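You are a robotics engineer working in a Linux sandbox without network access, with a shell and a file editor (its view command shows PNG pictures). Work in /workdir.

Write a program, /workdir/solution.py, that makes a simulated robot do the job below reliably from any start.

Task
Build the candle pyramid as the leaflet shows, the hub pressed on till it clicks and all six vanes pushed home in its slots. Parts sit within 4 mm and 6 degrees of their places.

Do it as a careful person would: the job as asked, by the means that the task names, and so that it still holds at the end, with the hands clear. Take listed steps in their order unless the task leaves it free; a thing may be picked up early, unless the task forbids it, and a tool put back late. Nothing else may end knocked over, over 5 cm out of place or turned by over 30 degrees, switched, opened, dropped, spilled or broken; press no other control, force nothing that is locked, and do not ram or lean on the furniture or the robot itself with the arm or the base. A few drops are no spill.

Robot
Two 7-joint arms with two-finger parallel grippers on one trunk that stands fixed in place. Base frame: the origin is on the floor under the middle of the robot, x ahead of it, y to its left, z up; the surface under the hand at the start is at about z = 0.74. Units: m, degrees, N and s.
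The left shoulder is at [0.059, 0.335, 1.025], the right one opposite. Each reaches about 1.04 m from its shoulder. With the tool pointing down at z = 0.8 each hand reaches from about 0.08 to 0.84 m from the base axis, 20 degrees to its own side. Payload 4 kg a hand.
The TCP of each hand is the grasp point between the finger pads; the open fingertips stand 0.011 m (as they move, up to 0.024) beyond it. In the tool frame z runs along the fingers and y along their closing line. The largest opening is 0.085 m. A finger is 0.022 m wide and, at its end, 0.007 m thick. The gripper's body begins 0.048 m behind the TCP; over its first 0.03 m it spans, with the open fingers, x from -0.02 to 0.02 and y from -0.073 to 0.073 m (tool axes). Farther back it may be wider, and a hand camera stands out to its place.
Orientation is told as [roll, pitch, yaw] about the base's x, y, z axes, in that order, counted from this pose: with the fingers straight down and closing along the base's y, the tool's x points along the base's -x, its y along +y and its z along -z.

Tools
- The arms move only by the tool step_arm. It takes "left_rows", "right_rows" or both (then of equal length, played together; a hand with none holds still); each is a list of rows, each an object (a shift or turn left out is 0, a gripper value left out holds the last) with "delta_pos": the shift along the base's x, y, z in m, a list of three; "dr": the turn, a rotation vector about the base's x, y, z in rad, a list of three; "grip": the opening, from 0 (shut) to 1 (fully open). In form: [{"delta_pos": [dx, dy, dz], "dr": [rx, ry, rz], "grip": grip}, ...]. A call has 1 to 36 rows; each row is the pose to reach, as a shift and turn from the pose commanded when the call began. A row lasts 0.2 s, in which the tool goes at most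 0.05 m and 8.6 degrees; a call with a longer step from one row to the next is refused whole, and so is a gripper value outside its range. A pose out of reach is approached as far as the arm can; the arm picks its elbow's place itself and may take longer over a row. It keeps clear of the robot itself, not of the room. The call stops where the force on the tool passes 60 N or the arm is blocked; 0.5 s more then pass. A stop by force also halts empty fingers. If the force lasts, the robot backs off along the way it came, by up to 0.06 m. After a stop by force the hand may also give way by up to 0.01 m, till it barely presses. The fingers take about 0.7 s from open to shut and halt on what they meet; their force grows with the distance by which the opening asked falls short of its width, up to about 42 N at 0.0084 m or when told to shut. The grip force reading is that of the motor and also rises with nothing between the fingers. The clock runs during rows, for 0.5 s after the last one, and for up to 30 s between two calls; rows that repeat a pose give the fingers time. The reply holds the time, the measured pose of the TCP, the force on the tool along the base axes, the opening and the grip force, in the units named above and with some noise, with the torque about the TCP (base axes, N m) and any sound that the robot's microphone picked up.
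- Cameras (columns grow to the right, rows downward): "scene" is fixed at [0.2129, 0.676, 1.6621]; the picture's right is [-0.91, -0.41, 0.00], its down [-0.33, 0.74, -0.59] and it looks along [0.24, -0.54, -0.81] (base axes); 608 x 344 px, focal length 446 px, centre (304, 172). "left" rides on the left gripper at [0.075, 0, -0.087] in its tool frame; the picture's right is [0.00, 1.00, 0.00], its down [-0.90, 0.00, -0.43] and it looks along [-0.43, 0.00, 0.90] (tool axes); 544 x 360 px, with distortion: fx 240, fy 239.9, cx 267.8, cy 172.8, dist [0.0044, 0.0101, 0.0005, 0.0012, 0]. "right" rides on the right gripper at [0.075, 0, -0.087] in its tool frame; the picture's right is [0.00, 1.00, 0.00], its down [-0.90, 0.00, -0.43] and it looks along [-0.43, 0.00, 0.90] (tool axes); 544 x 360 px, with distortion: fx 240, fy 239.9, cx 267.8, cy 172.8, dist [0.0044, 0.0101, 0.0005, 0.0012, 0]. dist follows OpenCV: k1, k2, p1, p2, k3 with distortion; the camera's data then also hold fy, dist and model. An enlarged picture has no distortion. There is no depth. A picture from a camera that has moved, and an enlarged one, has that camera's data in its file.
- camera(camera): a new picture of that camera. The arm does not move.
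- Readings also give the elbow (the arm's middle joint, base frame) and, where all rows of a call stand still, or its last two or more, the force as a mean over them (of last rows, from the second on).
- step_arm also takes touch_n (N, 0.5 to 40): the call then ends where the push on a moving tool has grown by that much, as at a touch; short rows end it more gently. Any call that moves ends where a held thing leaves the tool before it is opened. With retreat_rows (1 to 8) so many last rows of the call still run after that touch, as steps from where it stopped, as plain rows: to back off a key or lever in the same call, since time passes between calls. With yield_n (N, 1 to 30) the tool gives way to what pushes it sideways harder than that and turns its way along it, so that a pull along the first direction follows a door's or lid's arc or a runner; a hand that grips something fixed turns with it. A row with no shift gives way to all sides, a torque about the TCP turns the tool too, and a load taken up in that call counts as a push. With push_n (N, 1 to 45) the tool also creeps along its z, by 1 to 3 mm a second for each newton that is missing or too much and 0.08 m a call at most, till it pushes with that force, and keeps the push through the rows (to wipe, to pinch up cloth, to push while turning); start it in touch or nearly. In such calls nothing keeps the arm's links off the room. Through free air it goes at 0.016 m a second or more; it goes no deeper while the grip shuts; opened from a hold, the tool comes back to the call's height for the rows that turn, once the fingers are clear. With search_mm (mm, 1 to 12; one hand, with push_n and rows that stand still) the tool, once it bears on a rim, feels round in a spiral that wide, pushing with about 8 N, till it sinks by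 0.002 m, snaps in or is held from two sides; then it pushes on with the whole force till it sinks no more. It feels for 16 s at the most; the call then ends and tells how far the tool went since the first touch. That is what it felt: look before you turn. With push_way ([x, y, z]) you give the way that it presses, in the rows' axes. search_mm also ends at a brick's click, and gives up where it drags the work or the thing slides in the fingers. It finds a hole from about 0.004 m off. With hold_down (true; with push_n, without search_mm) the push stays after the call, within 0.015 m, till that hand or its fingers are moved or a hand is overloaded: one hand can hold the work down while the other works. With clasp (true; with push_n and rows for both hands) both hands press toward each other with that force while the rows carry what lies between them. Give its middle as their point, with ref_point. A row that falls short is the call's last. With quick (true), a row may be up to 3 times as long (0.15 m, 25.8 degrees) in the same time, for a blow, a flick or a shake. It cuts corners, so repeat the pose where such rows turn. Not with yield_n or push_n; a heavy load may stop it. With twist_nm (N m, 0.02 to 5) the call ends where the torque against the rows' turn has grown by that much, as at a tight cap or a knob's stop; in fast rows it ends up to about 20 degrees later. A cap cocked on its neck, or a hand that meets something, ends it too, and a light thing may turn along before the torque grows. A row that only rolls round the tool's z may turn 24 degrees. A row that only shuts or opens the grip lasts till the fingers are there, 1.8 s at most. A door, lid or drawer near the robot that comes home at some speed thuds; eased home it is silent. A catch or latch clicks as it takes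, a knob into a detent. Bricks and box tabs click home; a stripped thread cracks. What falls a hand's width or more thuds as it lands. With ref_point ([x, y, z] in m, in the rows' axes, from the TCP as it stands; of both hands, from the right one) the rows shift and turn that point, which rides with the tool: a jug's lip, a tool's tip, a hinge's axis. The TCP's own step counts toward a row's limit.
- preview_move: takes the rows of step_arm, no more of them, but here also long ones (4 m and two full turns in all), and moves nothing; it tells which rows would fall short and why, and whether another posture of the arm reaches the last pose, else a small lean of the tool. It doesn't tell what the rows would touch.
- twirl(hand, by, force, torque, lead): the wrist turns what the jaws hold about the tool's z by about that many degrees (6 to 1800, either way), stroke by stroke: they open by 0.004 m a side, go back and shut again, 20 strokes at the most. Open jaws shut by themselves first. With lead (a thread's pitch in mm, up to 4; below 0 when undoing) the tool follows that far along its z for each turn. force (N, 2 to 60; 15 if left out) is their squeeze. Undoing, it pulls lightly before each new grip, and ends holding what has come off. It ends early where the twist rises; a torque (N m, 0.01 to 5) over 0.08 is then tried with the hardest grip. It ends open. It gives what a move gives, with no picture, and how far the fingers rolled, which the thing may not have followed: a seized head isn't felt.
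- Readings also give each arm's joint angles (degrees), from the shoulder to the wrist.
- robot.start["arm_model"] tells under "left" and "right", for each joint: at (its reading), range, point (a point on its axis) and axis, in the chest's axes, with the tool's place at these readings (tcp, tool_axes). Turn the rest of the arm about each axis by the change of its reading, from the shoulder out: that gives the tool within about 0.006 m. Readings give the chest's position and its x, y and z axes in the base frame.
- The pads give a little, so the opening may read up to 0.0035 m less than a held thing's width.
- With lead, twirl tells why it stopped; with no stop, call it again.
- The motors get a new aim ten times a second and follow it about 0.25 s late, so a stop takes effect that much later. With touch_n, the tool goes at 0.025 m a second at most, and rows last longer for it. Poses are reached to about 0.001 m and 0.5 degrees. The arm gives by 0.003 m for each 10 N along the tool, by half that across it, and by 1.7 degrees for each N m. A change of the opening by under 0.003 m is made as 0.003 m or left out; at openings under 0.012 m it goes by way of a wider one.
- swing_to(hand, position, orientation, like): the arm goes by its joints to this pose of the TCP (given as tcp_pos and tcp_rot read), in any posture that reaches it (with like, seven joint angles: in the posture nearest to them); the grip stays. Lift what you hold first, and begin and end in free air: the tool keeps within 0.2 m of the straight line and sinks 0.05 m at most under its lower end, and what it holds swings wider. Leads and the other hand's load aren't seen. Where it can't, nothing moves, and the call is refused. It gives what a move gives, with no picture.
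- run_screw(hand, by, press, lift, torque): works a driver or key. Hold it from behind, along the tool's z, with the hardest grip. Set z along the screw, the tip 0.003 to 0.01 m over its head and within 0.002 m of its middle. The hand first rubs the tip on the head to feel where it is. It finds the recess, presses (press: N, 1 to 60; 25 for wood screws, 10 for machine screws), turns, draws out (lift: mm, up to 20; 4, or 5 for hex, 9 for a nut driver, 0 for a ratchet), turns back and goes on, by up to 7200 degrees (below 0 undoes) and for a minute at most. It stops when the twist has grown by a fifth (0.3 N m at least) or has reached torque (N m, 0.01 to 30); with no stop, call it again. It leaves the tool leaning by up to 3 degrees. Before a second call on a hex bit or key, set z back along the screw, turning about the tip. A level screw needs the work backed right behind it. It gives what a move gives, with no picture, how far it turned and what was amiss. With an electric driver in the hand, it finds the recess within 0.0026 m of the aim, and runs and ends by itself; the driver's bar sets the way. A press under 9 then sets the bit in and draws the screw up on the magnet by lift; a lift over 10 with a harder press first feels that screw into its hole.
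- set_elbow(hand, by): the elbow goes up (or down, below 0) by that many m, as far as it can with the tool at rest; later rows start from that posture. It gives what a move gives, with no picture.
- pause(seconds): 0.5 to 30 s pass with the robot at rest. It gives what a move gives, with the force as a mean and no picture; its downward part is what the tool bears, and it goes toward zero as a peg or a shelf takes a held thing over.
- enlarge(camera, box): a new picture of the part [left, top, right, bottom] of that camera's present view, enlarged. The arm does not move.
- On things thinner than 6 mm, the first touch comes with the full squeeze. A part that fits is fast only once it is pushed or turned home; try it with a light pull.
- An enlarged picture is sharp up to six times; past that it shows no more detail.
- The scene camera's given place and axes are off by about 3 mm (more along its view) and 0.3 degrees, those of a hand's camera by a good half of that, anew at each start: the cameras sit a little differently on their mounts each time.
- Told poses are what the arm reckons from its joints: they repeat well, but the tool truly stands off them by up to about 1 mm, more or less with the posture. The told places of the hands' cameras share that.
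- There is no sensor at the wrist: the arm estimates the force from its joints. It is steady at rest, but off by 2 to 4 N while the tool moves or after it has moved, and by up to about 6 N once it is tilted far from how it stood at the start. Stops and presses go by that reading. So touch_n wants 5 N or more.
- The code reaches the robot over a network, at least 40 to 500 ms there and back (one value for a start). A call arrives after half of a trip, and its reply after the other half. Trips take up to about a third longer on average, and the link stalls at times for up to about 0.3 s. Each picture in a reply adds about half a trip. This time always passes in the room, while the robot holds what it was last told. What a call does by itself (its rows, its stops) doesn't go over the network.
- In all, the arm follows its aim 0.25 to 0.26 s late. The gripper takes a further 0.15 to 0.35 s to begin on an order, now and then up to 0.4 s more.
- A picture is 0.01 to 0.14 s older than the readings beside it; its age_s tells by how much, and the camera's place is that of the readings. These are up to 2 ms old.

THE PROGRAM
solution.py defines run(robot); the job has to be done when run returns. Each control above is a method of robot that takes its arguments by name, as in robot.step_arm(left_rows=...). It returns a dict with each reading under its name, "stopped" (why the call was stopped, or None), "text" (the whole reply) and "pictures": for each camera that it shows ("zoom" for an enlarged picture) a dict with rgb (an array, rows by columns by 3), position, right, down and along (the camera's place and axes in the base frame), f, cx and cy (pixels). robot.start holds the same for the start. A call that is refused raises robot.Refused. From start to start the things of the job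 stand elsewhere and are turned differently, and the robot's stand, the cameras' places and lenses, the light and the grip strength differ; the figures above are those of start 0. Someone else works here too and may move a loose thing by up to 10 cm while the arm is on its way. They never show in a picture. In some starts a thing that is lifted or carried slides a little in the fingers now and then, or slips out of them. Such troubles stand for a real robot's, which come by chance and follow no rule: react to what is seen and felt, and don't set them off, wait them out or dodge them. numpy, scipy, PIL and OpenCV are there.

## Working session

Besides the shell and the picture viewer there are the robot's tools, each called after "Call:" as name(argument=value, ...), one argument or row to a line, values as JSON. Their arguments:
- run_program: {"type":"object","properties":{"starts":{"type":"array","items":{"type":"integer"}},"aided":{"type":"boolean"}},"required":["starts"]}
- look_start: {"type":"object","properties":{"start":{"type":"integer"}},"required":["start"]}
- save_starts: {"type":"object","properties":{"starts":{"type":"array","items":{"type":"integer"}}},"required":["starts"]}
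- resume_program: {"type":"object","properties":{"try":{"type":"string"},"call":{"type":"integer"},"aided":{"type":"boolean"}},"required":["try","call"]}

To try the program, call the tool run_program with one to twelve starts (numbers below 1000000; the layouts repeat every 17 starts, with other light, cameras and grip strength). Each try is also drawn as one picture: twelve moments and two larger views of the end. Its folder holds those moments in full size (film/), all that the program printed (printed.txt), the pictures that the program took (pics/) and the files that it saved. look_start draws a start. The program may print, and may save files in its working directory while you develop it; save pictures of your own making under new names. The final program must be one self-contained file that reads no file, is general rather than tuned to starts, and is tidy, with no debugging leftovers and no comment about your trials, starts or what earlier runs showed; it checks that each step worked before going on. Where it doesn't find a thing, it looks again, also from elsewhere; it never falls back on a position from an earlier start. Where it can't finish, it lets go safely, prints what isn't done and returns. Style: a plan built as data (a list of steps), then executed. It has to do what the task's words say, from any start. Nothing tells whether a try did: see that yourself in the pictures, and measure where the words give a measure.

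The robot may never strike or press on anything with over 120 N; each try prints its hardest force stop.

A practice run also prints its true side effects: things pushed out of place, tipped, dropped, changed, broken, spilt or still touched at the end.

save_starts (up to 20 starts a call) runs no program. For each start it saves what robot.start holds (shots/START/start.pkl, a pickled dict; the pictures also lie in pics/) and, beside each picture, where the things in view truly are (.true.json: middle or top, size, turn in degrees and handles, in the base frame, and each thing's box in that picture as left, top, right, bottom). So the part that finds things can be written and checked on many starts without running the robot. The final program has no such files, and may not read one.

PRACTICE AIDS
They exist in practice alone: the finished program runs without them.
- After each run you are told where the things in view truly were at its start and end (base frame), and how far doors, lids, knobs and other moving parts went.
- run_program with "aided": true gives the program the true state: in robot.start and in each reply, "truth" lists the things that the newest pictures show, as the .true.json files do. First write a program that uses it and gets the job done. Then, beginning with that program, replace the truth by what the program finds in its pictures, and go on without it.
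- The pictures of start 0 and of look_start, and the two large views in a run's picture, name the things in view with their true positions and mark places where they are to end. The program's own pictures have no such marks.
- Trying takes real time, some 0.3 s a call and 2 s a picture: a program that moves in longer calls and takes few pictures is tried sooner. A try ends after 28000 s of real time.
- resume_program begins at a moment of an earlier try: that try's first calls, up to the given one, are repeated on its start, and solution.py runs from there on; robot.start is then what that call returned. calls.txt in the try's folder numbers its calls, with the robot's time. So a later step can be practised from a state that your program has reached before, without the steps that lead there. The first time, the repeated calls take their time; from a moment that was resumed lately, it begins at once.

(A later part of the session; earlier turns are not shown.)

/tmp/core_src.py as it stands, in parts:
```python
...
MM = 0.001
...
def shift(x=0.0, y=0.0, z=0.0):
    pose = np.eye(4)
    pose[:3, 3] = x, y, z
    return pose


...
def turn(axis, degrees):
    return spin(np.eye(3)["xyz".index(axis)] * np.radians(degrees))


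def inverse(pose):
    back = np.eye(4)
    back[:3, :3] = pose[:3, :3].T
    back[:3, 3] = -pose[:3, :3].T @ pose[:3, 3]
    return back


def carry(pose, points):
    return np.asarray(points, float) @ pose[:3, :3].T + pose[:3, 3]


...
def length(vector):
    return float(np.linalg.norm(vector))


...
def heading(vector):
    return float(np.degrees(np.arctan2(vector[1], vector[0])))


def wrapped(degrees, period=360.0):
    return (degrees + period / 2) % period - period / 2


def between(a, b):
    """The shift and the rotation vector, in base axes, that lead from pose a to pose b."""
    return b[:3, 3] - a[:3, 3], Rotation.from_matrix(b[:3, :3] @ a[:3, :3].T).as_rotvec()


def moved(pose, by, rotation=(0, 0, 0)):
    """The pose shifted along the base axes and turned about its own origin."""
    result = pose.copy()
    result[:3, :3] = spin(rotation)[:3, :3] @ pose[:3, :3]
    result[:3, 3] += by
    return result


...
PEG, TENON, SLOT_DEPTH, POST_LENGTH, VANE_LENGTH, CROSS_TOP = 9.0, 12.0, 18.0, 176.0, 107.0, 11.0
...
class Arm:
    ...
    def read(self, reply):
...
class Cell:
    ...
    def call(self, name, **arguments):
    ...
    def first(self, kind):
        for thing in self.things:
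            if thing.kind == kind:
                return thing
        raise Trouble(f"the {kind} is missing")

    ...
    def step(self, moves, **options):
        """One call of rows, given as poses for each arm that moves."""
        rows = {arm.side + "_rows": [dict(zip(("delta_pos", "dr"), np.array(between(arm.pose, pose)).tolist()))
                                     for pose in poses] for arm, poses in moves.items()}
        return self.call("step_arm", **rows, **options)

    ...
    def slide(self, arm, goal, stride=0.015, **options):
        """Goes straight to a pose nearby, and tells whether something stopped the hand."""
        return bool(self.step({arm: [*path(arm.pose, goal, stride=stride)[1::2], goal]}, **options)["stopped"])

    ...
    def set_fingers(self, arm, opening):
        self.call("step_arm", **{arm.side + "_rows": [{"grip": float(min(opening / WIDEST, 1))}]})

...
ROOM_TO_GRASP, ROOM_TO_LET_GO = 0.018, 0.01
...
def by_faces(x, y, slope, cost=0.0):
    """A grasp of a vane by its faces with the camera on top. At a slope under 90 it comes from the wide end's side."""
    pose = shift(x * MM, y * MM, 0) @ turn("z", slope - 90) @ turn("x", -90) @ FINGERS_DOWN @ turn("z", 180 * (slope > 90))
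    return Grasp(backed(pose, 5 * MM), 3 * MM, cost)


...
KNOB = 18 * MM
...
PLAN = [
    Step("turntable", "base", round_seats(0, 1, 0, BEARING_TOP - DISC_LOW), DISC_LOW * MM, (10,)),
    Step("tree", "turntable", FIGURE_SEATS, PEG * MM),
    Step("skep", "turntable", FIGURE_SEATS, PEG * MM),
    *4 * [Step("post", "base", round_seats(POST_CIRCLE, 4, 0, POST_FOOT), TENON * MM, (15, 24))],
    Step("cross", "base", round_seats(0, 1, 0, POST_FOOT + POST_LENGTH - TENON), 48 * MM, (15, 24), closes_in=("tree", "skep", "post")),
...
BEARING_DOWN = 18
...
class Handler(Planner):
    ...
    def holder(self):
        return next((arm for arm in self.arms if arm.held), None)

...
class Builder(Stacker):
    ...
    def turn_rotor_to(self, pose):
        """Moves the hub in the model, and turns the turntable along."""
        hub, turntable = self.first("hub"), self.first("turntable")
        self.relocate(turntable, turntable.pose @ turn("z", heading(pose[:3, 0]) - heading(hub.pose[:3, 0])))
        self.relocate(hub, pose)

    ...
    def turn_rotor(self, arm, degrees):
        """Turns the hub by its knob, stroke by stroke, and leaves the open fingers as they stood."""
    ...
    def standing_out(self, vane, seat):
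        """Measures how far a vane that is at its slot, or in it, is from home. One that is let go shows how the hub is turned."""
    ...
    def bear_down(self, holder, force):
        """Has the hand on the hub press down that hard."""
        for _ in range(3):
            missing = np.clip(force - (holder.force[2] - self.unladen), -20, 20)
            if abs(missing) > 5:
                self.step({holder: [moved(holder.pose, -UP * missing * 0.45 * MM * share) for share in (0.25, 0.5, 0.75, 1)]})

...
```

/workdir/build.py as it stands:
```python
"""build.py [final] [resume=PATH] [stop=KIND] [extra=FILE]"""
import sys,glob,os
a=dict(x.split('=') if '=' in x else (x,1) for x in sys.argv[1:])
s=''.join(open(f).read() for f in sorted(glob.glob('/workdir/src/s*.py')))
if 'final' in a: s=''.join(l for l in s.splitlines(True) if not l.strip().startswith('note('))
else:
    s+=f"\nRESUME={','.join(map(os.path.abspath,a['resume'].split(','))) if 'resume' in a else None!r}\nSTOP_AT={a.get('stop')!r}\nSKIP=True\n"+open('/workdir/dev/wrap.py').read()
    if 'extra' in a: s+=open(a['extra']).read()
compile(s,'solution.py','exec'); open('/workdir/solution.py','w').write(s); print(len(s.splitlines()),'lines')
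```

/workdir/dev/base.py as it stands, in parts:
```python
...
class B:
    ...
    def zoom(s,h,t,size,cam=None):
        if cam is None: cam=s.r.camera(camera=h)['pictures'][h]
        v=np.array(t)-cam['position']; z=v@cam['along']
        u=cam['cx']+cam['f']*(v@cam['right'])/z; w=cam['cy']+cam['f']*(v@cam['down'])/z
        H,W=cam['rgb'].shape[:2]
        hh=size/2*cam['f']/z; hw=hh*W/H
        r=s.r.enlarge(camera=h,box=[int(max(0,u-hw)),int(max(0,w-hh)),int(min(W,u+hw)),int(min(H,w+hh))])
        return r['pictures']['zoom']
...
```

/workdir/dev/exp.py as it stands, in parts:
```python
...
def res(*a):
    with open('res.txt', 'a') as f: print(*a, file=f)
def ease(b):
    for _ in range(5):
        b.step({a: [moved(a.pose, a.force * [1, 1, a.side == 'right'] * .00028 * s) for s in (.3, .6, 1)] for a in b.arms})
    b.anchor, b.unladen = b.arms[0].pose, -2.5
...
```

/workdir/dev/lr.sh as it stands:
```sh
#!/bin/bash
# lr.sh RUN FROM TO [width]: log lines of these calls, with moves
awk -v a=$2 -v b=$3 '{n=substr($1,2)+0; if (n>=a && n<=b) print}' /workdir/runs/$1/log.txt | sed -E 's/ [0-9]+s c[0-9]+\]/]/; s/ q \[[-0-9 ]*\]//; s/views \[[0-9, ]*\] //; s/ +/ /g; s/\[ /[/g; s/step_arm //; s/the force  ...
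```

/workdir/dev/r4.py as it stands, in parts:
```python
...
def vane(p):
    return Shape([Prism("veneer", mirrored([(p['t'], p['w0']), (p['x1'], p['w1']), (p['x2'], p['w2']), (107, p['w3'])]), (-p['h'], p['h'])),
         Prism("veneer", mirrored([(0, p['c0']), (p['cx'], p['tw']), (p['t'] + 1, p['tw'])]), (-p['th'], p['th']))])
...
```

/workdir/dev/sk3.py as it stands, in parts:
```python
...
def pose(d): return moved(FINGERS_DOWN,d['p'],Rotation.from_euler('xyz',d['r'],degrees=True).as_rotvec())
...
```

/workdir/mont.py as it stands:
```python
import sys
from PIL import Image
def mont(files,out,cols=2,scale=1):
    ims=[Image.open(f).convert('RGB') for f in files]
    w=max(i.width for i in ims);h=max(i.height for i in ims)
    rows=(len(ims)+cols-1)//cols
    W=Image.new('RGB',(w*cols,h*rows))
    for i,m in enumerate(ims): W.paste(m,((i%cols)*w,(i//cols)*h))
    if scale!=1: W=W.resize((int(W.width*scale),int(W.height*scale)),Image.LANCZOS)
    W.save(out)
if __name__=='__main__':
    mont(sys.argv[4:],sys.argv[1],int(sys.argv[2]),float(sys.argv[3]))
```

```bash
cd /workdir; cat runs/052_start139/res.txt; dev/lr.sh 052_start139 686 700 150 | head -40
```

```text
707 slope 81 y 0 z 13 dyaw -0.2 left 0.4 2(1.0) 5(1.0) 11(1.8) 16(1.7)
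719 slope 81 y -2 z 13 dyaw 2.0 left 0.2 1(-0.9) 4(-1.4) 8(-0.6) 11(-0.4) 17(-0.4)
732 slope 81 y 2 z 13 dyaw -0.9 left -0.3 3(1.5) 4(2.0) 9(2.6) 14(2.7)
745 slope 81 y -4 z 13 dyaw -0.6 left -0.1 2(-4.3) 5(-3.1) 10(-2.9) 13(-3.0) 19(-3.1)
758 slope 81 y 4 z 13 dyaw 0.3 left -0.2 1(3.3) 4(4.0) 8(4.7) 12(4.2) 16(4.4)
771 slope 81 y -6 z 13 dyaw -1.3 left -0.2 1(-6.3) 5(-5.9) 8(-5.7) 11(-5.7) 15(-4.9)
784 slope 81 y 6 z 13 dyaw -0.1 left -0.2 0(5.5) 2(5.8) 5(6.8) 12(6.8) 14(6.8)
797 slope 72 y 0 z 13 dyaw 0.0 left -0.3 2(-0.1) 7(-0.1) 11(0.3) 15(0.7)
809 slope 72 y -2 z 13 dyaw -1.2 left -0.2 2(-1.0) 7(-0.5) 12(-0.7) 16(-0.4)
821 slope 72 y 2 z 13 dyaw -0.8 left -0.2 4(2.7) 6(3.1) 12(3.2) 15(3.2)
833 slope 72 y -4 z 13 dyaw -1.0 left -0.2 1(-3.0) 5(-2.8) 9(-2.7) 15(-2.7)
845 slope 72 y 4 z 13 dyaw -0.5 left -0.2 3(5.0) 6(4.8) 9(5.2) 13(5.2) 15(5.3)
858 slope 72 y -6 z 13 dyaw 0.6 left 0.1 3(-5.7) 5(-6.0) 8(-5.2) 12(-5.2) 16(-5.6)
871 slope 72 y 6 z 13 dyaw 0.5 left -0.4 0(6.5) 2(6.0) 5(6.3) 7(7.1) 13(7.7) 18(8.0)
[687] . left 3 [0.4997 0.0034 0.9963] [0.9 -0.6 -79.5] F [17.2 2.4 14.1] w 0.0179 
[687] . right 3 [0.3673 -0.0316 0.9756] [-45.4 9.2 -178.9] F [-20.1 -0.5 1.4] w 0.0 
[688] . left 3 [0.4944 -0.0001 0.9949] [0.1 -0.2 -80.2] F [0.0 1.1 16.3] w 0.0179 
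[688] . right 3 [0.3772 -0.034 0.9785] [-45.4 10.6 179.2] F [1.5 1.8 -0.3] w 0.0 
[689] . left 3 [0.4945 -0.0001 0.9949] [0.2 -0.2 -80.2] F [0.0 1.0 16.1] w 0.0179 
[689] . right 3 [0.3782 -0.0337 0.9782] [-45.3 10.6 179.3] F [1.2 2.4 -0.7] w 0.0 
[690] . left 3 [0.4943 0.0003 0.9949] [0.2 -0.3 -80.2] F [0.7 0.9 16.4] w 0.0179 
[690] . right 3 [0.3783 -0.0326 0.9775] [-45.4 10.6 179.3] F [1.2 2.2 -1.8] w 0.0 
[691] . left 3 [0.4943 0.0003 0.9949] [0.2 -0.3 -80.2] F [0.7 0.8 15.8] w 0.0179 
[691] . right 3 [0.3778 -0.0324 0.9779] [-45.4 10.6 179.3] F [1.3 2.7 -0.3] w 0.0 
[692] . right 3 [0.3586 -0.0361 0.9766] [-45.3 10.6 179.3] F [1.1 4.2 -0.4] w 0.0 
[694] fit hub q 0.17 n 280 moved [-4.71 -1.61 -0.08] [-0.12 -0.56 0.96] -> [492.53 4.34 949.88] tilt 0.6@168 yaw -168.0
[694] fit hub q 0.14 n 255 moved [-3.85 1.04 -0.2 ] [-0.36 -0.17 0.21] -> [499.22 6.89 949.76] tilt 0.4@115 yaw -168.8
[694] fit hub q 0.12 n 257 moved [-1.11 -3.06 0.22] [0.11 -0.08 -0.49] -> [498.92 8.18 950.17] tilt 0.1@-124 yaw -169.5
[694] fit hub q 0.13 n 288 moved [-0.14 -3.9 0.53] [0.31 0.07 0.67] -> [493.83 7.42 950.49] tilt 0.3@-76 yaw -168.3
[694] fit hub q 0.19 n 302 moved [-0.66 -1.12 -0.09] [-0.16 0.1 0.28] -> [490.3 4.82 949.87] tilt 0.2@57 yaw -168.7
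[694] fit hub q 0.52 n 261 moved [0.46 -3.24 -0.01] [1.84 -0.93 0.75] -> [494.85 -1.65 949.96] tilt 2.1@-116 yaw -168.3
[694] fit hub q 0.53 n 260 moved [-5.23 -3.25 -0.01] [1.9 -1.04 -1.2 ] -> [495.22 -1.64 949.96] tilt 2.2@-119 yaw -170.2
[694] fit vane q 0.08 n 361 moved [-0.48 2.52 2.41] [-0.73 2.68 -3.02] -> [481.94 -4.95 961.79] tilt 43.6@97 yaw -171.3
[694] fit vane q 0.10 n 372 moved [-0.49 2.21 2.02] [-0.8 2.47 -2.94] -> [476.05 -6.4 961.45] tilt 43.7@97 yaw -171.2
[694] fit vane q 0.08 n 357 moved [-0.59 2.39 3.07] [-0.64 3.77 -3.05] -> [470.05 -7.55 961.19] tilt 43.4@96 yaw -171.3
[694] fit vane q 0.09 n 355 moved [-0.87 2.43 2.66] [-0.92 3.27 -3.18] -> [463.94 -8.84 961.07] tilt 43.7@96 yaw -171.5
[694] fit vane q 0.10 n 362 moved [0.36 1.75 -0.4 ] [-0.16 -0.52 -2.17] -> [482.29 -3.83 962.07] tilt 43.5@96 yaw -175.4
[694] fit vane q 0.08 n 376 moved [0.62 2.59 -1.4 ] [0.18 -1.65 -3.16] -> [476.61 -4.63 962.02] tilt 43.3@97 yaw -176.4
[694] fit vane q 0.10 n 365 moved [-0.61 2.47 -1.25] [0.28 -1.66 -2.7 ] -> [469.4 -5.03 962.08] tilt 43.2@97 yaw -176.0
[694] fit vane q 0.11 n 358 moved [-1.18 1.17 0.09] [-0.08 -0.14 -1.29] -> [462.81 -5.71 961.85] tilt 43.4@97 yaw -174.6
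[694] fit vane q 0.06 n 350 moved [2.05 -1.85 -1.37] [0.69 -1.36 2.47] -> [483.5 -5.48 961.96] tilt 43.3@112 yaw -160.8
[694] fit vane q 0.06 n 389 moved [2.2 -2.06 -2.11] [0.98 -2.14 2.93] -> [477.71 -7.03 961.86] tilt 43.4@114 yaw -160.4
[694] fit vane q 0.06 n 381 moved [-0.38 -2.78 -0.06] [0.04 -0.23 2.89] -> [469.48 -9.46 961.79] tilt 43.6@111 yaw -160.4
[694] fit vane q 0.09 n 376 moved [0.74 -2.89 -2.08] [1.26 -2.49 3.48] -> [464.56 -10.84 961.98] tilt 43.2@115 yaw -159.8
[694] fit vane q 0.11 n 357 moved [0.58 0.44 -3.84] [-1.12 -4.44 -0.37] -> [482.02 -2.29 962.3 ] tilt 44.7@97 yaw -178.6
[694] fit vane q 0.11 n 379 moved [0.02 -0.34 -3.71] [-0.22 -4.07 0.43] -> [475.47 -2.56 962.01] tilt 43.8@97 yaw -177.8
[694] fit vane q 0.11 n 360 moved [-0.51 -1.13 -3.47] [-0.22 -3.69 1.05] -> [468.95 -2.95 961.78] tilt 43.7@98 yaw -177.2
[694] fit vane q 0.12 n 350 moved [0.02 -1.47 -3.14] [-0.43 -3.75 1.95] -> [463.43 -2.63 962.06] tilt 44.0@99 yaw -176.3
[694] fit vane q 0.10 n 316 moved [0.11 -1.57 1.79] [-1.91 1.11 2.63] -> [481.73 -6.16 962.04] tilt 44.9@114 yaw -155.6
[694] fit vane q 0.16 n 358 moved [-0.36 -2.33 2.02] [-1.81 1.01 3.43] -> [475.38 -8.45 962.22] tilt 44.9@115 yaw -154.8
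[694] fit vane q 0.17 n 387 moved [-0.96 -2.8 2.32] [-0.92 1.9 3.55] -> [469.17 -11.06 961.94] tilt 43.7@115 yaw -154.7
[694] fit vane q 0.16 n 385 moved [-0.73 -0.98 -0.74] [0.8 -0.69 1.65] -> [464.52 -13.11 961.56] tilt 43.2@116 yaw -156.6
[694] fit vane q 0.11 n 365 moved [-0.75 -3.31 -2.97] [-0.19 -3.79 3.69] -> [480.84 -1.18 962.64] tilt 43.4@95 yaw -179.6
[694] fit vane q 0.08 n 371 moved [0.27 -3.21 -2.3 ] [0.88 -3.01 4.17] -> [475.92 -0.32 962.48] tilt 42.3@95 yaw -179.1
```

```bash
cd /workdir; ls runs/052_start139/film; head -5 runs/052_start139/calls.txt; tail -n +685 runs/052_start139/calls.txt | head -5; grep "vane rel" runs/052_start139/log.txt | head -3; python3 mont.py pics/m.png 4 0.7 $(ls runs/052_start139/pics/*zoom.png | head -8)
```

```text
00_1112s.png
01_1112s.png
02_1171s.png
03_1171s.png
04_1171s.png
05_1232s.png
06_1232s.png
07_1298s.png
08_1298s.png
09_1298s.png
10_1302s.png
11_1302s.png
1 1.0 s step_arm
2 5.3 s swing_to
3 6.3 s step_arm
4 10.4 s swing_to
5 11.2 s step_arm
685 1112.1 s step_arm
686 1113.0 s step_arm
687 1114.2 s step_arm
688 1115.5 s step_arm
689 1116.7 s step_arm
[694 1120s c4] vane rel [-0.7  -0.08  0.27] [ 0.17  0.23 -0.22] 0.71 yaw -150.0
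[706 1137s c5] vane rel [ 0.49 -0.41  0.28] [ 1.12 -0.35  0.36] 0.67 yaw -163.2
[718 1149s c5] vane rel [ 0.39 -0.23 -0.  ] [ 1.26 -0.65  0.65] 0.72 yaw -163.4
```

View /workdir/pics/m.png

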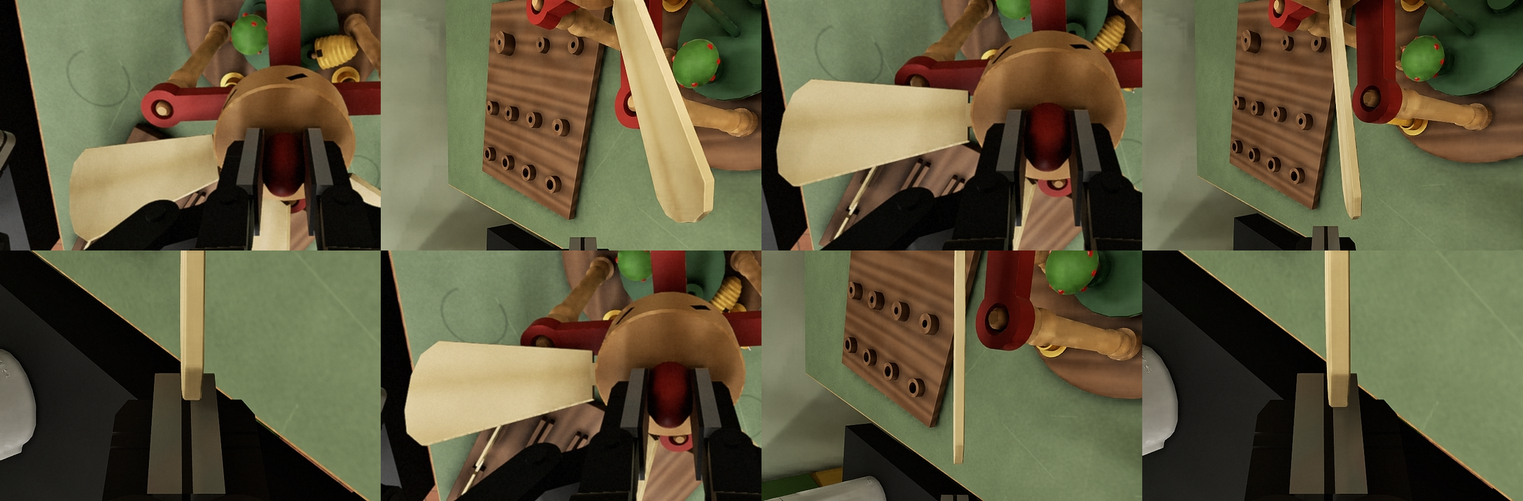

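```bash
cd /workdir; cat > solution.py <<'E'
def run(robot):
    with open('res.txt', 'w') as f:
        for k in range(12):
            robot.enlarge(camera="right", box=[204, 150, 340, 240])
            r = robot.pause(seconds=0.5)
            print(*(r[n] for n in ("time", "left_tcp_pos", "left_ft_force", "right_tcp_pos", "right_ft_force", "right_gripper_width", "left_gripper_width")), r.get("heard", ""), file=f, flush=True)
E
```

```text
(no output)
```

Call:
resume_program(
  try="049_start139",
  call=686,
)

```text
start 139: the program ran to its end; ended at 1128 s after 24 calls; force stops 0; side effects: advent hub is still touched; advent vane2 is still touched; picture: runs/053_start139/film.png
truly, at the start (base frame, m): pyramid base middle [0.495, 0.006, 0.758], turned -77.0 degrees; pyramid turntable middle [0.473, 0.504, 0.844], turned -161.0 degrees; skep figure middle [0.261, 0.115, 0.762], turned -126.0 degrees; apple tree figure middle [0.555, 0.347, 0.767], turned -42.0 degrees; turned post middle [0.419, 0.419, 0.844], turned -94.0 degrees; beeswax candle middle [0.334, 0.425, 0.79], turned -94.0 degrees; turned post middle [0.414, 0.355, 0.844], turned -94.0 degrees; beeswax candle middle [0.329, 0.361, 0.79], turned -94.0 degrees; turned post middle [0.409, 0.291, 0.844], turned -94.0 degrees; beeswax candle middle [0.325, 0.297, 0.79], turned -94.0 degrees; turned post middle [0.405, 0.227, 0.844], turned -94.0 degrees; beeswax candle middle [0.32, 0.233, 0.79], turned -94.0 degrees; pyramid cross middle [0.465, -0.389, 0.77], turned -113.0 degrees; pyramid vane middle [0.415, -0.257, 0.771], turned -113.0 degrees; pyramid vane middle [0.366, -0.373, 0.771], turned -113.0 degrees; pyramid vane middle [0.371, -0.239, 0.771], turned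 -113.0 degrees
truly, at the end (base frame, m): pyramid base middle [0.497, 0.006, 0.758], turned -77.0 degrees; pyramid turntable middle [0.498, 0.006, 0.862], turned 133.0 degrees; skep figure middle [0.518, -0.015, 0.805], turned -112.0 degrees; apple tree figure middle [0.477, 0.028, 0.815], turned -2.0 degrees; turned post middle [0.564, 0.022, 0.845], turned -47.0 degrees; beeswax candle middle [0.544, 0.082, 0.793], turned -32.0 degrees; turned post middle [0.481, 0.072, 0.845], turned -92.0 degrees; beeswax candle middle [0.45, -0.071, 0.793], turned 133.0 degrees; turned post middle [0.431, -0.01, 0.845], turned -62.0 degrees; beeswax candle middle [0.422, 0.052, 0.793], turned 87.0 degrees; turned post middle [0.513, -0.06, 0.845], turned -136.0 degrees; beeswax candle middle [0.573, -0.041, 0.793], turned -91.0 degrees; pyramid cross middle [0.497, 0.006, 0.926], turned -77.0 degrees; pyramid vane middle [0.477, -0.056, 0.961], turned -109.0 degrees; pyramid vane middle [0.542, -0.043, 0.961], turned -49.0 degrees; pyramid vane middle [0.433, -0.006, 0.961], turned -169.0 degrees
```

```bash
cd /workdir; cat runs/053_start139/res.txt; python3 mont.py pics/m.png 6 0.45 runs/053_start139/pics/*zoom.png
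```

```text
1114.3 [0.4975, 0.0055, 0.9963] [29.9, 4.9, 11.2] [0.3665, -0.0293, 0.9749] [-34.9, -4.2, 2.3] 0.0 0.0179 
1115.6 [0.4974, 0.0054, 0.9963] [29.7, 4.8, 11.0] [0.3667, -0.0293, 0.975] [-34.7, -4.1, 2.6] 0.0 0.0179 
1116.8 [0.4974, 0.0054, 0.9963] [29.6, 4.7, 10.7] [0.3669, -0.0292, 0.9751] [-34.6, -4.0, 2.9] 0.0 0.0179 
1118.0 [0.4973, 0.0053, 0.9963] [29.5, 4.5, 11.0] [0.3671, -0.0293, 0.9751] [-34.5, -4.1, 3.2] 0.0 0.0179 
1119.3 [0.4972, 0.0053, 0.9963] [29.4, 4.7, 11.1] [0.3674, -0.0293, 0.9752] [-34.3, -4.0, 3.4] 0.0 0.0179 
1120.5 [0.4972, 0.0053, 0.9963] [29.6, 4.5, 10.9] [0.3674, -0.0293, 0.9752] [-34.4, -4.0, 3.3] 0.0 0.0179 
1121.8 [0.4972, 0.0053, 0.9963] [29.5, 4.5, 10.6] [0.3674, -0.0293, 0.9752] [-34.5, -4.1, 3.4] 0.0 0.0179 
1123.0 [0.4972, 0.0053, 0.9963] [29.4, 4.7, 10.9] [0.3674, -0.0294, 0.9752] [-34.5, -4.1, 3.5] 0.0 0.0179 
1124.3 [0.4972, 0.0053, 0.9963] [29.6, 4.5, 10.7] [0.3674, -0.0294, 0.9752] [-34.5, -4.1, 3.3] 0.0 0.0179 
1125.5 [0.4972, 0.0053, 0.9963] [29.6, 4.4, 10.7] [0.3674, -0.0294, 0.9752] [-34.5, -4.1, 3.4] 0.0 0.0179 
1126.8 [0.4973, 0.0053, 0.9963] [29.5, 4.7, 10.8] [0.3674, -0.0294, 0.9752] [-34.6, -4.1, 3.5] 0.0 0.0179 
1128.0 [0.4973, 0.0052, 0.9963] [29.4, 4.7, 11.0] [0.3674, -0.0294, 0.9752] [-34.5, -4.1, 3.3] 0.0 0.0179 
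```

View /workdir/pics/m.png

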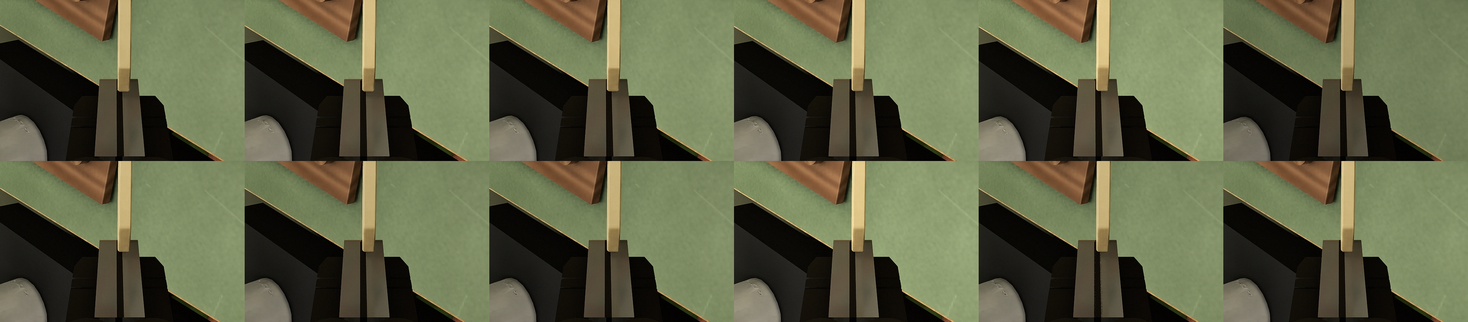

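```bash
cd /workdir/dev; cat > exp2.py <<'E'
def offset_in(rgb):
    g = np.asarray(rgb, float)
    seam = 235 + np.argmin(cv2.blur(g[260:330, 235:300].sum(2), (7, 1)).mean(0))
    row = g[160:172].mean(0); m = np.flatnonzero((row[:, 0] > row[:, 1] + 6) & (row[:, 0] > 70) & (row[:, 1] > 0.72 * row[:, 0]))
    m = m[(m > seam - 150) & (m < seam + 150)]
    return (np.median(m) - seam) / 6.3 if 10 < len(m) < 70 else None
def experiment(b):
    ease(b); (holder, arm), vane, hub, slot = b.arms, b.things[-1], b.first('hub'), PLAN[-1].seats[0]
    b.slide(arm, moved(arm.pose, vane.pose[:3, 0] * 0.02)); b.standing_out(vane, slot)
    rng, t0 = np.random.default_rng(5), time.time()
    for k in range(N):
        if time.time() - t0 > LIMIT: break
        off = wrapped(heading(hub.pose[:3, 0]) + 163)
        if abs(off) > 7:
            b.bear_down(holder, 0); b.set_fingers(holder, KNOB + ROOM_TO_LET_GO); b.turn_rotor(holder, -off); b.set_fingers(holder, 0)
            if k == 0: b.slide(holder, moved(holder.pose, [0.002, 0.005, 0]))
            b.bear_down(holder, BEARING_DOWN); b.anchor = holder.pose; b.standing_out(vane, slot)
        slope, y, z = choose(rng)
        V = vane.pose; out = V[:3, 0]
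        pre = V @ shift(rng.uniform(1.5, 4) * MM) @ by_faces(VANE_LENGTH, 0, slope).pose @ shift(-10.5 * MM, -y * MM, -z * MM)
        if length((pre - arm.pose)[:3, 3]) > 0.02 or length(between(pre, arm.pose)[1]) > 0.2: b.slide(arm, moved(pre, out * 0.008))
        by, ro = between(arm.pose, pre)
        b.step({arm: [moved(arm.pose, by / 2 + out * 0.002, ro / 2), pre]})
        calm, p0 = arm.force, arm.pose; e0 = carry(inverse(arm.pose) @ V, [VANE_LENGTH * MM, 0, 0]) / MM
        b.step({arm: [moved(p0, -out * d * MM) for d in (3, 3, 6, 6, 9, 12)]})
        e1 = carry(inverse(arm.pose) @ V, [VANE_LENGTH * MM, 0, 0]) / MM; push = (arm.force - calm) @ out
        seen = offset_in(b.call('enlarge', camera='right', box=[204, 150, 340, 240])['pictures']['zoom']['rgb'])
        b.step({arm: [moved(arm.pose, out * 0.016)]})
        yaw = heading(hub.pose[:3, 0]); full = seen is None or abs(seen - e1[1]) > 3 or k % 12 == 11
        if full: b.standing_out(vane, slot)
        else: b.turn_rotor_to(hub.pose @ turn('z', np.degrees((seen - e1[1]) / .707 / 120) * .6))
        res(_S['calls'], slope, '%.1f %.1f %.1f | %.1f %.1f | push %.1f seen %.1f dyaw %.1f' % (*e0, e1[0], e1[1], push, 99 if seen is None else seen, wrapped(heading(hub.pose[:3, 0]) - yaw)), 'F' * full)
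E
python3 - <<'E'
import numpy as np,cv2,glob
from PIL import Image
exec(open('/workdir/dev/exp2.py').read())
for f in sorted(glob.glob('/workdir/runs/052_start139/pics/*zoom.png'))[4::3]: print(offset_in(np.array(Image.open(f).convert('RGB'))),end=' ')
E
(cat exp.py exp2.py; echo "N,LIMIT=170,1800
def choose(rng): return int(rng.choice([81,81,81,74])), rng.choice([0,0,0,-3.8,3.8])+rng.uniform(-.7,.7), 13+rng.uniform(-1.5,1.5)") > /tmp/hook.py; cd ..; python3 build.py extra=/tmp/hook.py
```

```text
1.746031746031746 2.619047619047619 2.857142857142857 -4.444444444444445 6.904761904761905 -9.365079365079366 10.396825396825397 2.4603174603174605 -0.31746031746031744 4.285714285714286 -3.7301587301587302 6.825396825396826 -6.666666666666667 10.317460317460318 2735 lines
```

```bash
cd /workdir/dev; sed -i 's#/ 6.3 if#/ 9.3 if#' exp2.py; (cat exp.py exp2.py; echo "N,LIMIT=170,1800
def choose(rng): return int(rng.choice([81,81,81,74])), rng.choice([0,0,0,-3.8,3.8])+rng.uniform(-.7,.7), 13+rng.uniform(-1.5,1.5)") > /tmp/hook.py; cd ..; python3 build.py extra=/tmp/hook.py
```

```text
2735 lines
```

Call:
resume_program(
  try="049_start139",
  call=686,
)

```text
start 139: the program ran to its end; ended at 1540 s after 466 calls; force stops 0; side effects: advent hub is still touched; picture: runs/054_start139/film.png
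truly, at the start (base frame, m): pyramid base middle [0.495, 0.006, 0.758], turned -77.0 degrees; pyramid turntable middle [0.473, 0.504, 0.844], turned -161.0 degrees; skep figure middle [0.261, 0.115, 0.762], turned -126.0 degrees; apple tree figure middle [0.555, 0.347, 0.767], turned -42.0 degrees; turned post middle [0.419, 0.419, 0.844], turned -94.0 degrees; beeswax candle middle [0.334, 0.425, 0.79], turned -94.0 degrees; turned post middle [0.414, 0.355, 0.844], turned -94.0 degrees; beeswax candle middle [0.329, 0.361, 0.79], turned -94.0 degrees; turned post middle [0.409, 0.291, 0.844], turned -94.0 degrees; beeswax candle middle [0.325, 0.297, 0.79], turned -94.0 degrees; turned post middle [0.405, 0.227, 0.844], turned -94.0 degrees; beeswax candle middle [0.32, 0.233, 0.79], turned -94.0 degrees; pyramid cross middle [0.465, -0.389, 0.77], turned -113.0 degrees; pyramid vane middle [0.415, -0.257, 0.771], turned -113.0 degrees; pyramid vane middle [0.366, -0.373, 0.771], turned -113.0 degrees; pyramid vane middle [0.371, -0.239, 0.771], turned -113.0 degrees
truly, at the end (base frame, m): pyramid base middle [0.498, 0.005, 0.758], turned -77.0 degrees; pyramid turntable middle [0.5, 0.004, 0.862], turned 134.0 degrees; skep figure middle [0.52, -0.016, 0.805], turned -111.0 degrees; apple tree figure middle [0.479, 0.026, 0.816], turned -1.0 degrees; turned post middle [0.565, 0.021, 0.845], turned -45.0 degrees; beeswax candle middle [0.545, 0.081, 0.793], turned -32.0 degrees; turned post middle [0.483, 0.071, 0.845], turned -90.0 degrees; beeswax candle middle [0.451, -0.071, 0.793], turned 133.0 degrees; turned post middle [0.433, -0.01, 0.845], turned -61.0 degrees; beeswax candle middle [0.424, 0.052, 0.793], turned 87.0 degrees; turned post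 middle [0.514, -0.061, 0.845], turned -134.0 degrees; beeswax candle middle [0.574, -0.041, 0.793], turned -91.0 degrees; pyramid cross middle [0.5, 0.005, 0.926], turned -77.0 degrees; pyramid vane middle [0.48, -0.06, 0.96], turned -108.0 degrees; pyramid vane middle [0.545, -0.046, 0.959], turned -48.0 degrees; pyramid vane middle [0.435, -0.011, 0.961], turned -168.0 degrees
```

```bash
cd /workdir; dev/lr.sh 054_start139 686 692 130; grep -m2 "vane rel" runs/054_start139/log.txt; wc -l runs/054_start139/res.txt; awk '$10<5 || $14>3 || $14<-3' runs/054_start139/res.txt; awk '{b=($4<-2?"neg":$4>2?"pos":"mid") $2; n[b]++} END{for(k in n) print k,n[k]}' runs/054_start139/res.txt; head -5 runs/054_start139/res.txt
```

```text
[687] . left 3 [0.4998 0.0035 0.9963] [0.9 -0.7 -79.5] F [18.0 2.5 14.3] w 0.0179 
[687] . right 3 [0.3673 -0.0315 0.9757] [-45.4 9.2 -178.9] F [-19.7 -0.6 0.6] w 0.0 
[688] . left 3 [0.5004 0.0025 0.996] [0.4 -0.6 -79.7] F [10.3 0.4 14.7] w 0.0176 
[688] . right 3 [0.3691 -0.0331 0.9768] [-45.3 9.8 -179.7] F [-11.0 0.0 -0.9] w 0.0 
[689] . left 3 [0.5009 0.0016 0.9963] [0.1 -0.5 -80.0] F [7.4 1.7 14.7] w 0.0176 
[689] . right 3 [0.369 -0.0336 0.9769] [-45.3 10.1 179.8] F [-5.8 0.6 -1.3] w 0.0 
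[690] . left 3 [0.5017 0.0016 0.9961] [-0.2 -0.5 -80.1] F [5.0 1.6 15.9] w 0.0176 
[690] . right 3 [0.3696 -0.0336 0.9773] [-45.4 10.2 179.7] F [-3.6 0.7 -1.1] w 0.0 
[691] . left 3 [0.5016 0.0014 0.996] [-0.2 -0.5 -80.2] F [1.9 0.7 16.6] w 0.0176 
[691] . right 3 [0.3695 -0.0338 0.977] [-45.4 10.4 179.5] F [-2.0 1.2 -0.3] w 0.0 
[692] . right 3 [0.3518 -0.0381 0.9768] [-45.3 10.6 179.2] F [2.2 4.5 -0.7] w 0.0 
[694 1120s c0] vane rel [-0.22 -0.01 -0.05] [ 1.7  -0.86  0.85] 0.73 yaw -168.0
[744 1166s c1] vane rel [-0.25 -0.09 -0.1 ] [ 0.32 -0.12  0.12] 0.62 yaw -167.5
110 runs/054_start139/res.txt
698 81 12.7 4.7 17.8 | 5.0 7.0 | push 7.4 seen 7.6 dyaw 0.3 
702 74 12.4 0.5 18.6 | 7.8 2.7 | push 12.9 seen 2.5 dyaw -0.1 
706 81 12.7 0.8 18.6 | 7.3 2.4 | push 10.5 seen 3.2 dyaw 0.3 
710 81 13.6 0.8 19.8 | 7.9 2.3 | push 8.4 seen 3.1 dyaw 0.3 
714 81 11.7 0.9 18.6 | 6.7 1.6 | push 10.4 seen 0.8 dyaw -0.3 
718 74 11.7 -0.3 19.3 | 7.9 1.6 | push 12.2 seen 1.4 dyaw -0.1 
722 81 14.2 -3.3 17.3 | 8.3 -1.9 | push 8.4 seen -0.3 dyaw 0.7 
726 74 13.0 3.2 18.7 | 7.7 5.4 | push 9.0 seen 4.2 dyaw -0.5 
730 81 14.1 0.3 16.8 | 8.3 1.2 | push 10.1 seen 1.7 dyaw 0.2 
734 81 14.0 3.2 17.4 | 7.6 4.8 | push 10.8 seen 5.0 dyaw 0.1 
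738 81 13.1 0.6 17.1 | 7.9 2.1 | push 10.1 seen 2.0 dyaw -0.0 
744 81 12.3 -4.0 18.1 | 7.6 -2.0 | push 11.1 seen -2.3 dyaw -0.3 F
748 74 14.8 0.1 18.6 | 9.6 2.8 | push 12.3 seen 1.6 dyaw -0.5 
752 81 15.1 1.3 18.2 | 8.9 2.7 | push 10.8 seen 2.8 dyaw 0.1 
756 81 14.7 0.2 18.1 | 8.8 1.6 | push 10.3 seen 1.8 dyaw 0.1 
760 74 13.6 -3.8 17.2 | 8.8 -1.6 | push 12.6 seen -2.7 dyaw -0.4 
764 81 13.4 0.5 18.7 | 8.7 1.9 | push 11.7 seen 1.6 dyaw -0.1 
768 81 14.8 -4.8 18.5 | 9.1 -2.9 | push 10.2 seen -2.3 dyaw 0.3 
772 74 13.8 -0.5 18.5 | 9.5 1.8 | push 10.3 seen 1.2 dyaw -0.2 
776 81 12.0 4.8 19.1 | 5.9 6.5 | push 11.2 seen 7.1 dyaw 0.2 
780 81 14.0 -2.8 17.3 | 9.0 -1.2 | push 11.5 seen -1.0 dyaw 0.1 
784 81 13.5 1.4 17.5 | 8.8 2.7 | push 11.6 seen 2.7 dyaw -0.0 
788 81 14.6 0.5 19.7 | 9.0 1.3 | push 10.1 seen 1.5 dyaw 0.1 
794 81 13.0 4.4 19.0 | 7.5 5.4 | push 10.3 seen 4.4 dyaw 0.1 F
798 74 11.6 3.9 18.9 | 8.0 5.8 | push 11.7 seen 4.2 dyaw -0.7 
802 81 13.7 4.4 16.9 | 6.1 6.0 | push 8.5 seen 7.0 dyaw 0.4 
806 74 13.2 0.6 19.1 | 8.8 2.5 | push 13.4 seen 1.7 dyaw -0.4 
810 74 13.6 4.6 18.3 | 6.6 6.1 | push 8.4 seen 7.5 dyaw 0.5 
814 81 15.2 -0.3 17.8 | 9.0 1.3 | push 8.1 seen 1.3 dyaw -0.0 
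818 81 13.3 3.8 18.0 | 8.2 5.6 | push 10.2 seen 4.7 dyaw -0.3 
822 81 13.4 4.1 19.7 | 5.8 6.1 | push 8.6 seen 7.1 dyaw 0.4 
826 74 13.9 0.9 19.7 | 9.2 2.1 | push 11.3 seen 1.1 dyaw -0.4 
830 74 12.6 -4.0 17.4 | 9.5 -1.4 | push 14.1 seen -1.5 dyaw -0.0 
834 81 12.4 -0.5 16.2 | 8.3 1.2 | push 13.0 seen 1.0 dyaw -0.1 
838 81 13.1 -2.9 18.2 | 8.2 -1.0 | push 13.7 seen -0.5 dyaw 0.2 
844 81 14.9 0.3 19.5 | 8.7 2.3 | push 9.9 seen 1.9 dyaw 0.2 F
848 81 14.4 0.3 17.8 | 8.8 2.3 | push 11.2 seen 1.3 dyaw -0.4 
852 81 14.1 0.4 18.5 | 8.9 2.2 | push 10.3 seen 2.5 dyaw 0.1 
856 74 12.5 0.1 18.8 | 8.9 1.7 | push 13.9 seen 1.1 dyaw -0.2 
860 81 14.4 1.4 18.0 | 9.0 2.7 | push 9.2 seen 2.6 dyaw -0.0 
864 74 13.7 -0.4 18.9 | 9.2 2.4 | push 11.7 seen 1.7 dyaw -0.3 
868 81 12.9 -3.7 18.3 | 8.5 -1.7 | push 11.3 seen -1.2 dyaw 0.2 
872 81 14.2 -4.0 19.1 | 8.4 -2.8 | push 11.9 seen -2.3 dyaw 0.2 
876 74 14.3 1.1 20.2 | 9.1 2.3 | push 10.4 seen 1.7 dyaw -0.3 
880 81 12.8 0.4 17.7 | 8.4 2.5 | push 12.0 seen 1.8 dyaw -0.3 
884 74 12.7 -0.1 19.5 | 8.3 2.3 | push 12.1 seen 1.8 dyaw -0.2 
888 81 13.6 -3.9 16.7 | 8.7 -1.9 | push 10.5 seen -0.9 dyaw 0.4 
894 81 13.7 -3.8 18.3 | 8.9 -2.5 | push 11.7 seen -1.1 dyaw 0.7 F
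898 81 12.7 0.3 19.1 | 8.3 2.0 | push 12.4 seen 0.9 dyaw -0.5 
902 81 13.0 -3.6 17.0 | 8.3 -2.4 | push 11.8 seen -2.6 dyaw -0.1 
906 74 13.4 1.4 18.4 | 8.9 2.9 | push 10.3 seen 2.3 dyaw -0.2 
910 81 14.5 -0.1 17.6 | 8.8 1.4 | push 10.1 seen 1.3 dyaw -0.1 
914 81 12.3 -2.9 19.5 | 8.4 -1.6 | push 12.0 seen -0.6 dyaw 0.4 
918 81 15.9 -3.1 17.3 | 9.2 -1.8 | push 10.7 seen -1.3 dyaw 0.2 
922 81 14.6 0.8 17.9 | 8.8 1.4 | push 9.4 seen 1.3 dyaw -0.0 
926 81 13.8 -0.3 18.9 | 8.7 1.0 | push 10.5 seen 1.3 dyaw 0.1 
930 81 13.7 0.1 19.4 | 8.4 1.6 | push 11.5 seen 1.5 dyaw -0.0 
934 81 13.3 3.8 18.2 | 7.5 5.8 | push 9.3 seen 4.8 dyaw -0.4 
938 74 12.3 0.0 17.8 | 9.1 2.3 | push 15.6 seen 1.6 dyaw -0.3 
944 81 12.4 0.2 17.5 | 8.5 2.5 | push 12.2 seen 3.0 dyaw 0.8 F
948 74 15.0 3.8 18.4 | 8.9 5.5 | push 8.9 seen 4.8 dyaw -0.3 
952 74 12.9 0.1 18.8 | 8.7 2.5 | push 13.3 seen 1.1 dyaw -0.5 
956 81 13.6 1.4 18.4 | 8.3 3.0 | push 12.3 seen 3.4 dyaw 0.2 
960 81 15.8 -0.0 20.5 | 9.1 0.6 | push 9.6 seen 1.3 dyaw 0.3 
964 81 13.4 0.4 17.7 | 9.2 2.5 | push 11.6 seen 1.9 dyaw -0.2 
968 81 13.3 -2.9 16.7 | 9.0 -1.4 | push 11.8 seen -0.8 dyaw 0.3 
972 81 14.2 0.3 19.7 | 8.5 1.7 | push 10.9 seen 1.6 dyaw -0.0 
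976 81 13.3 0.4 16.4 | 8.4 2.3 | push 13.8 seen 1.8 dyaw -0.2 
980 81 14.2 3.7 18.7 | 6.1 5.6 | push 7.2 seen 7.2 dyaw 0.6 
984 81 13.1 1.1 17.3 | 8.4 3.0 | push 13.5 seen 2.4 dyaw -0.3 
988 81 12.8 4.6 19.9 | 7.4 5.8 | push 10.0 seen 5.2 dyaw -0.3 
994 81 14.3 -3.4 17.7 | 9.0 -1.9 | push 12.5 seen -1.0 dyaw 0.8 F
998 74 13.6 0.4 17.8 | 8.8 2.8 | push 12.6 seen 0.6 dyaw -0.9 
1002 81 12.7 3.0 19.0 | 7.4 4.8 | push 11.7 seen 4.5 dyaw -0.1 
1006 81 13.2 5.2 18.9 | 5.5 6.6 | push 7.9 seen 6.8 dyaw 0.1 
1010 81 12.5 -3.6 18.2 | 8.1 -2.0 | push 13.0 seen -1.9 dyaw 0.0 
1014 81 14.8 -0.9 18.0 | 8.8 0.1 | push 7.9 seen 0.6 dyaw 0.2 
1018 74 11.8 0.0 17.1 | 8.7 2.2 | push 15.4 seen 1.1 dyaw -0.4 
1022 81 13.3 1.2 18.5 | 8.2 2.2 | push 10.0 seen 2.2 dyaw -0.0 
1026 81 14.3 3.3 17.9 | 8.2 5.1 | push 9.0 seen 5.6 dyaw 0.2 
1030 81 13.1 0.7 17.9 | 8.4 2.4 | push 10.6 seen 1.9 dyaw -0.2 
1034 74 14.2 -0.4 20.0 | 8.8 0.9 | push 11.3 seen 1.6 dyaw 0.3 
1038 81 13.3 -0.6 18.8 | 8.2 1.3 | push 12.3 seen 1.2 dyaw -0.1 
1044 74 12.9 0.4 17.8 | 8.6 2.1 | push 12.9 seen 1.3 dyaw 0.6 F
1048 81 12.8 0.3 18.7 | 8.3 2.1 | push 12.6 seen 0.9 dyaw -0.5 
1052 81 13.2 1.3 19.1 | 8.0 2.8 | push 11.5 seen 2.7 dyaw -0.0 
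1056 81 13.8 -2.9 20.5 | 8.5 -1.3 | push 11.4 seen -0.9 dyaw 0.2 
1060 74 11.9 0.2 18.9 | 8.5 2.7 | push 13.3 seen 1.5 dyaw -0.5 
1064 81 14.2 -3.6 19.1 | 9.0 -1.9 | push 9.9 seen -1.3 dyaw 0.2 
1068 81 13.3 0.3 19.7 | 8.4 1.7 | push 10.1 seen 1.8 dyaw 0.0 
1072 74 13.9 -0.4 18.9 | 9.2 1.2 | push 9.9 seen 0.8 dyaw -0.2 
1076 81 12.9 -0.0 17.7 | 8.4 2.3 | push 14.0 seen 2.0 dyaw -0.1 
1080 81 13.2 -3.1 19.0 | 8.4 -1.2 | push 11.5 seen -0.6 dyaw 0.2 
1084 81 13.9 -0.1 18.7 | 8.5 1.4 | push 12.4 seen 1.3 dyaw -0.0 
1088 81 13.3 -2.7 18.6 | 8.6 -1.3 | push 12.4 seen -1.1 dyaw 0.1 
1094 81 13.0 0.8 19.0 | 8.3 2.3 | push 11.5 seen 2.0 dyaw 0.4 F
1098 81 15.4 1.4 19.8 | 8.9 1.9 | push 10.1 seen 1.4 dyaw -0.2 
1102 81 14.2 0.9 18.2 | 8.8 1.1 | push 11.4 seen 1.1 dyaw 0.0 
1106 81 13.4 -3.1 18.0 | 8.7 -1.7 | push 11.0 seen -1.9 dyaw -0.1 
1110 81 12.3 -3.4 20.4 | 8.0 -1.7 | push 11.1 seen -1.8 dyaw -0.1 
1114 81 12.9 0.1 18.1 | 8.2 2.1 | push 12.6 seen 1.5 dyaw -0.3 
1118 81 12.6 0.1 19.0 | 7.9 1.7 | push 11.5 seen 1.1 dyaw -0.2 
1122 74 13.7 2.9 18.6 | 8.1 6.1 | push 6.7 seen 7.3 dyaw 0.5 
1126 81 14.2 0.0 18.9 | 8.8 2.0 | push 10.1 seen 2.8 dyaw 0.3 
1130 81 13.4 -0.3 17.4 | 8.3 2.1 | push 14.1 seen 1.7 dyaw -0.1 
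1134 81 13.1 4.5 18.6 | 5.4 6.4 | push 7.2 seen 7.4 dyaw 0.4 
1138 74 12.3 -3.6 18.2 | 8.9 -1.4 | push 11.3 seen -1.3 dyaw 0.0 
1144 81 15.2 1.6 17.3 | 8.9 2.7 | push 11.1 seen 2.6 dyaw 0.2 F
1148 74 12.9 0.5 19.4 | 8.2 2.5 | push 13.6 seen 0.9 dyaw -0.7 
1152 81 12.6 -0.3 18.1 | 8.2 1.6 | push 12.8 seen 0.9 dyaw -0.3 
neg81 21
pos81 14
neg74 3
pos74 5
mid81 47
mid74 20
698 81 12.7 4.7 17.8 | 5.0 7.0 | push 7.4 seen 7.6 dyaw 0.3 
702 74 12.4 0.5 18.6 | 7.8 2.7 | push 12.9 seen 2.5 dyaw -0.1 
706 81 12.7 0.8 18.6 | 7.3 2.4 | push 10.5 seen 3.2 dyaw 0.3 
710 81 13.6 0.8 19.8 | 7.9 2.3 | push 8.4 seen 3.1 dyaw 0.3 
714 81 11.7 0.9 18.6 | 6.7 1.6 | push 10.4 seen 0.8 dyaw -0.3 
```

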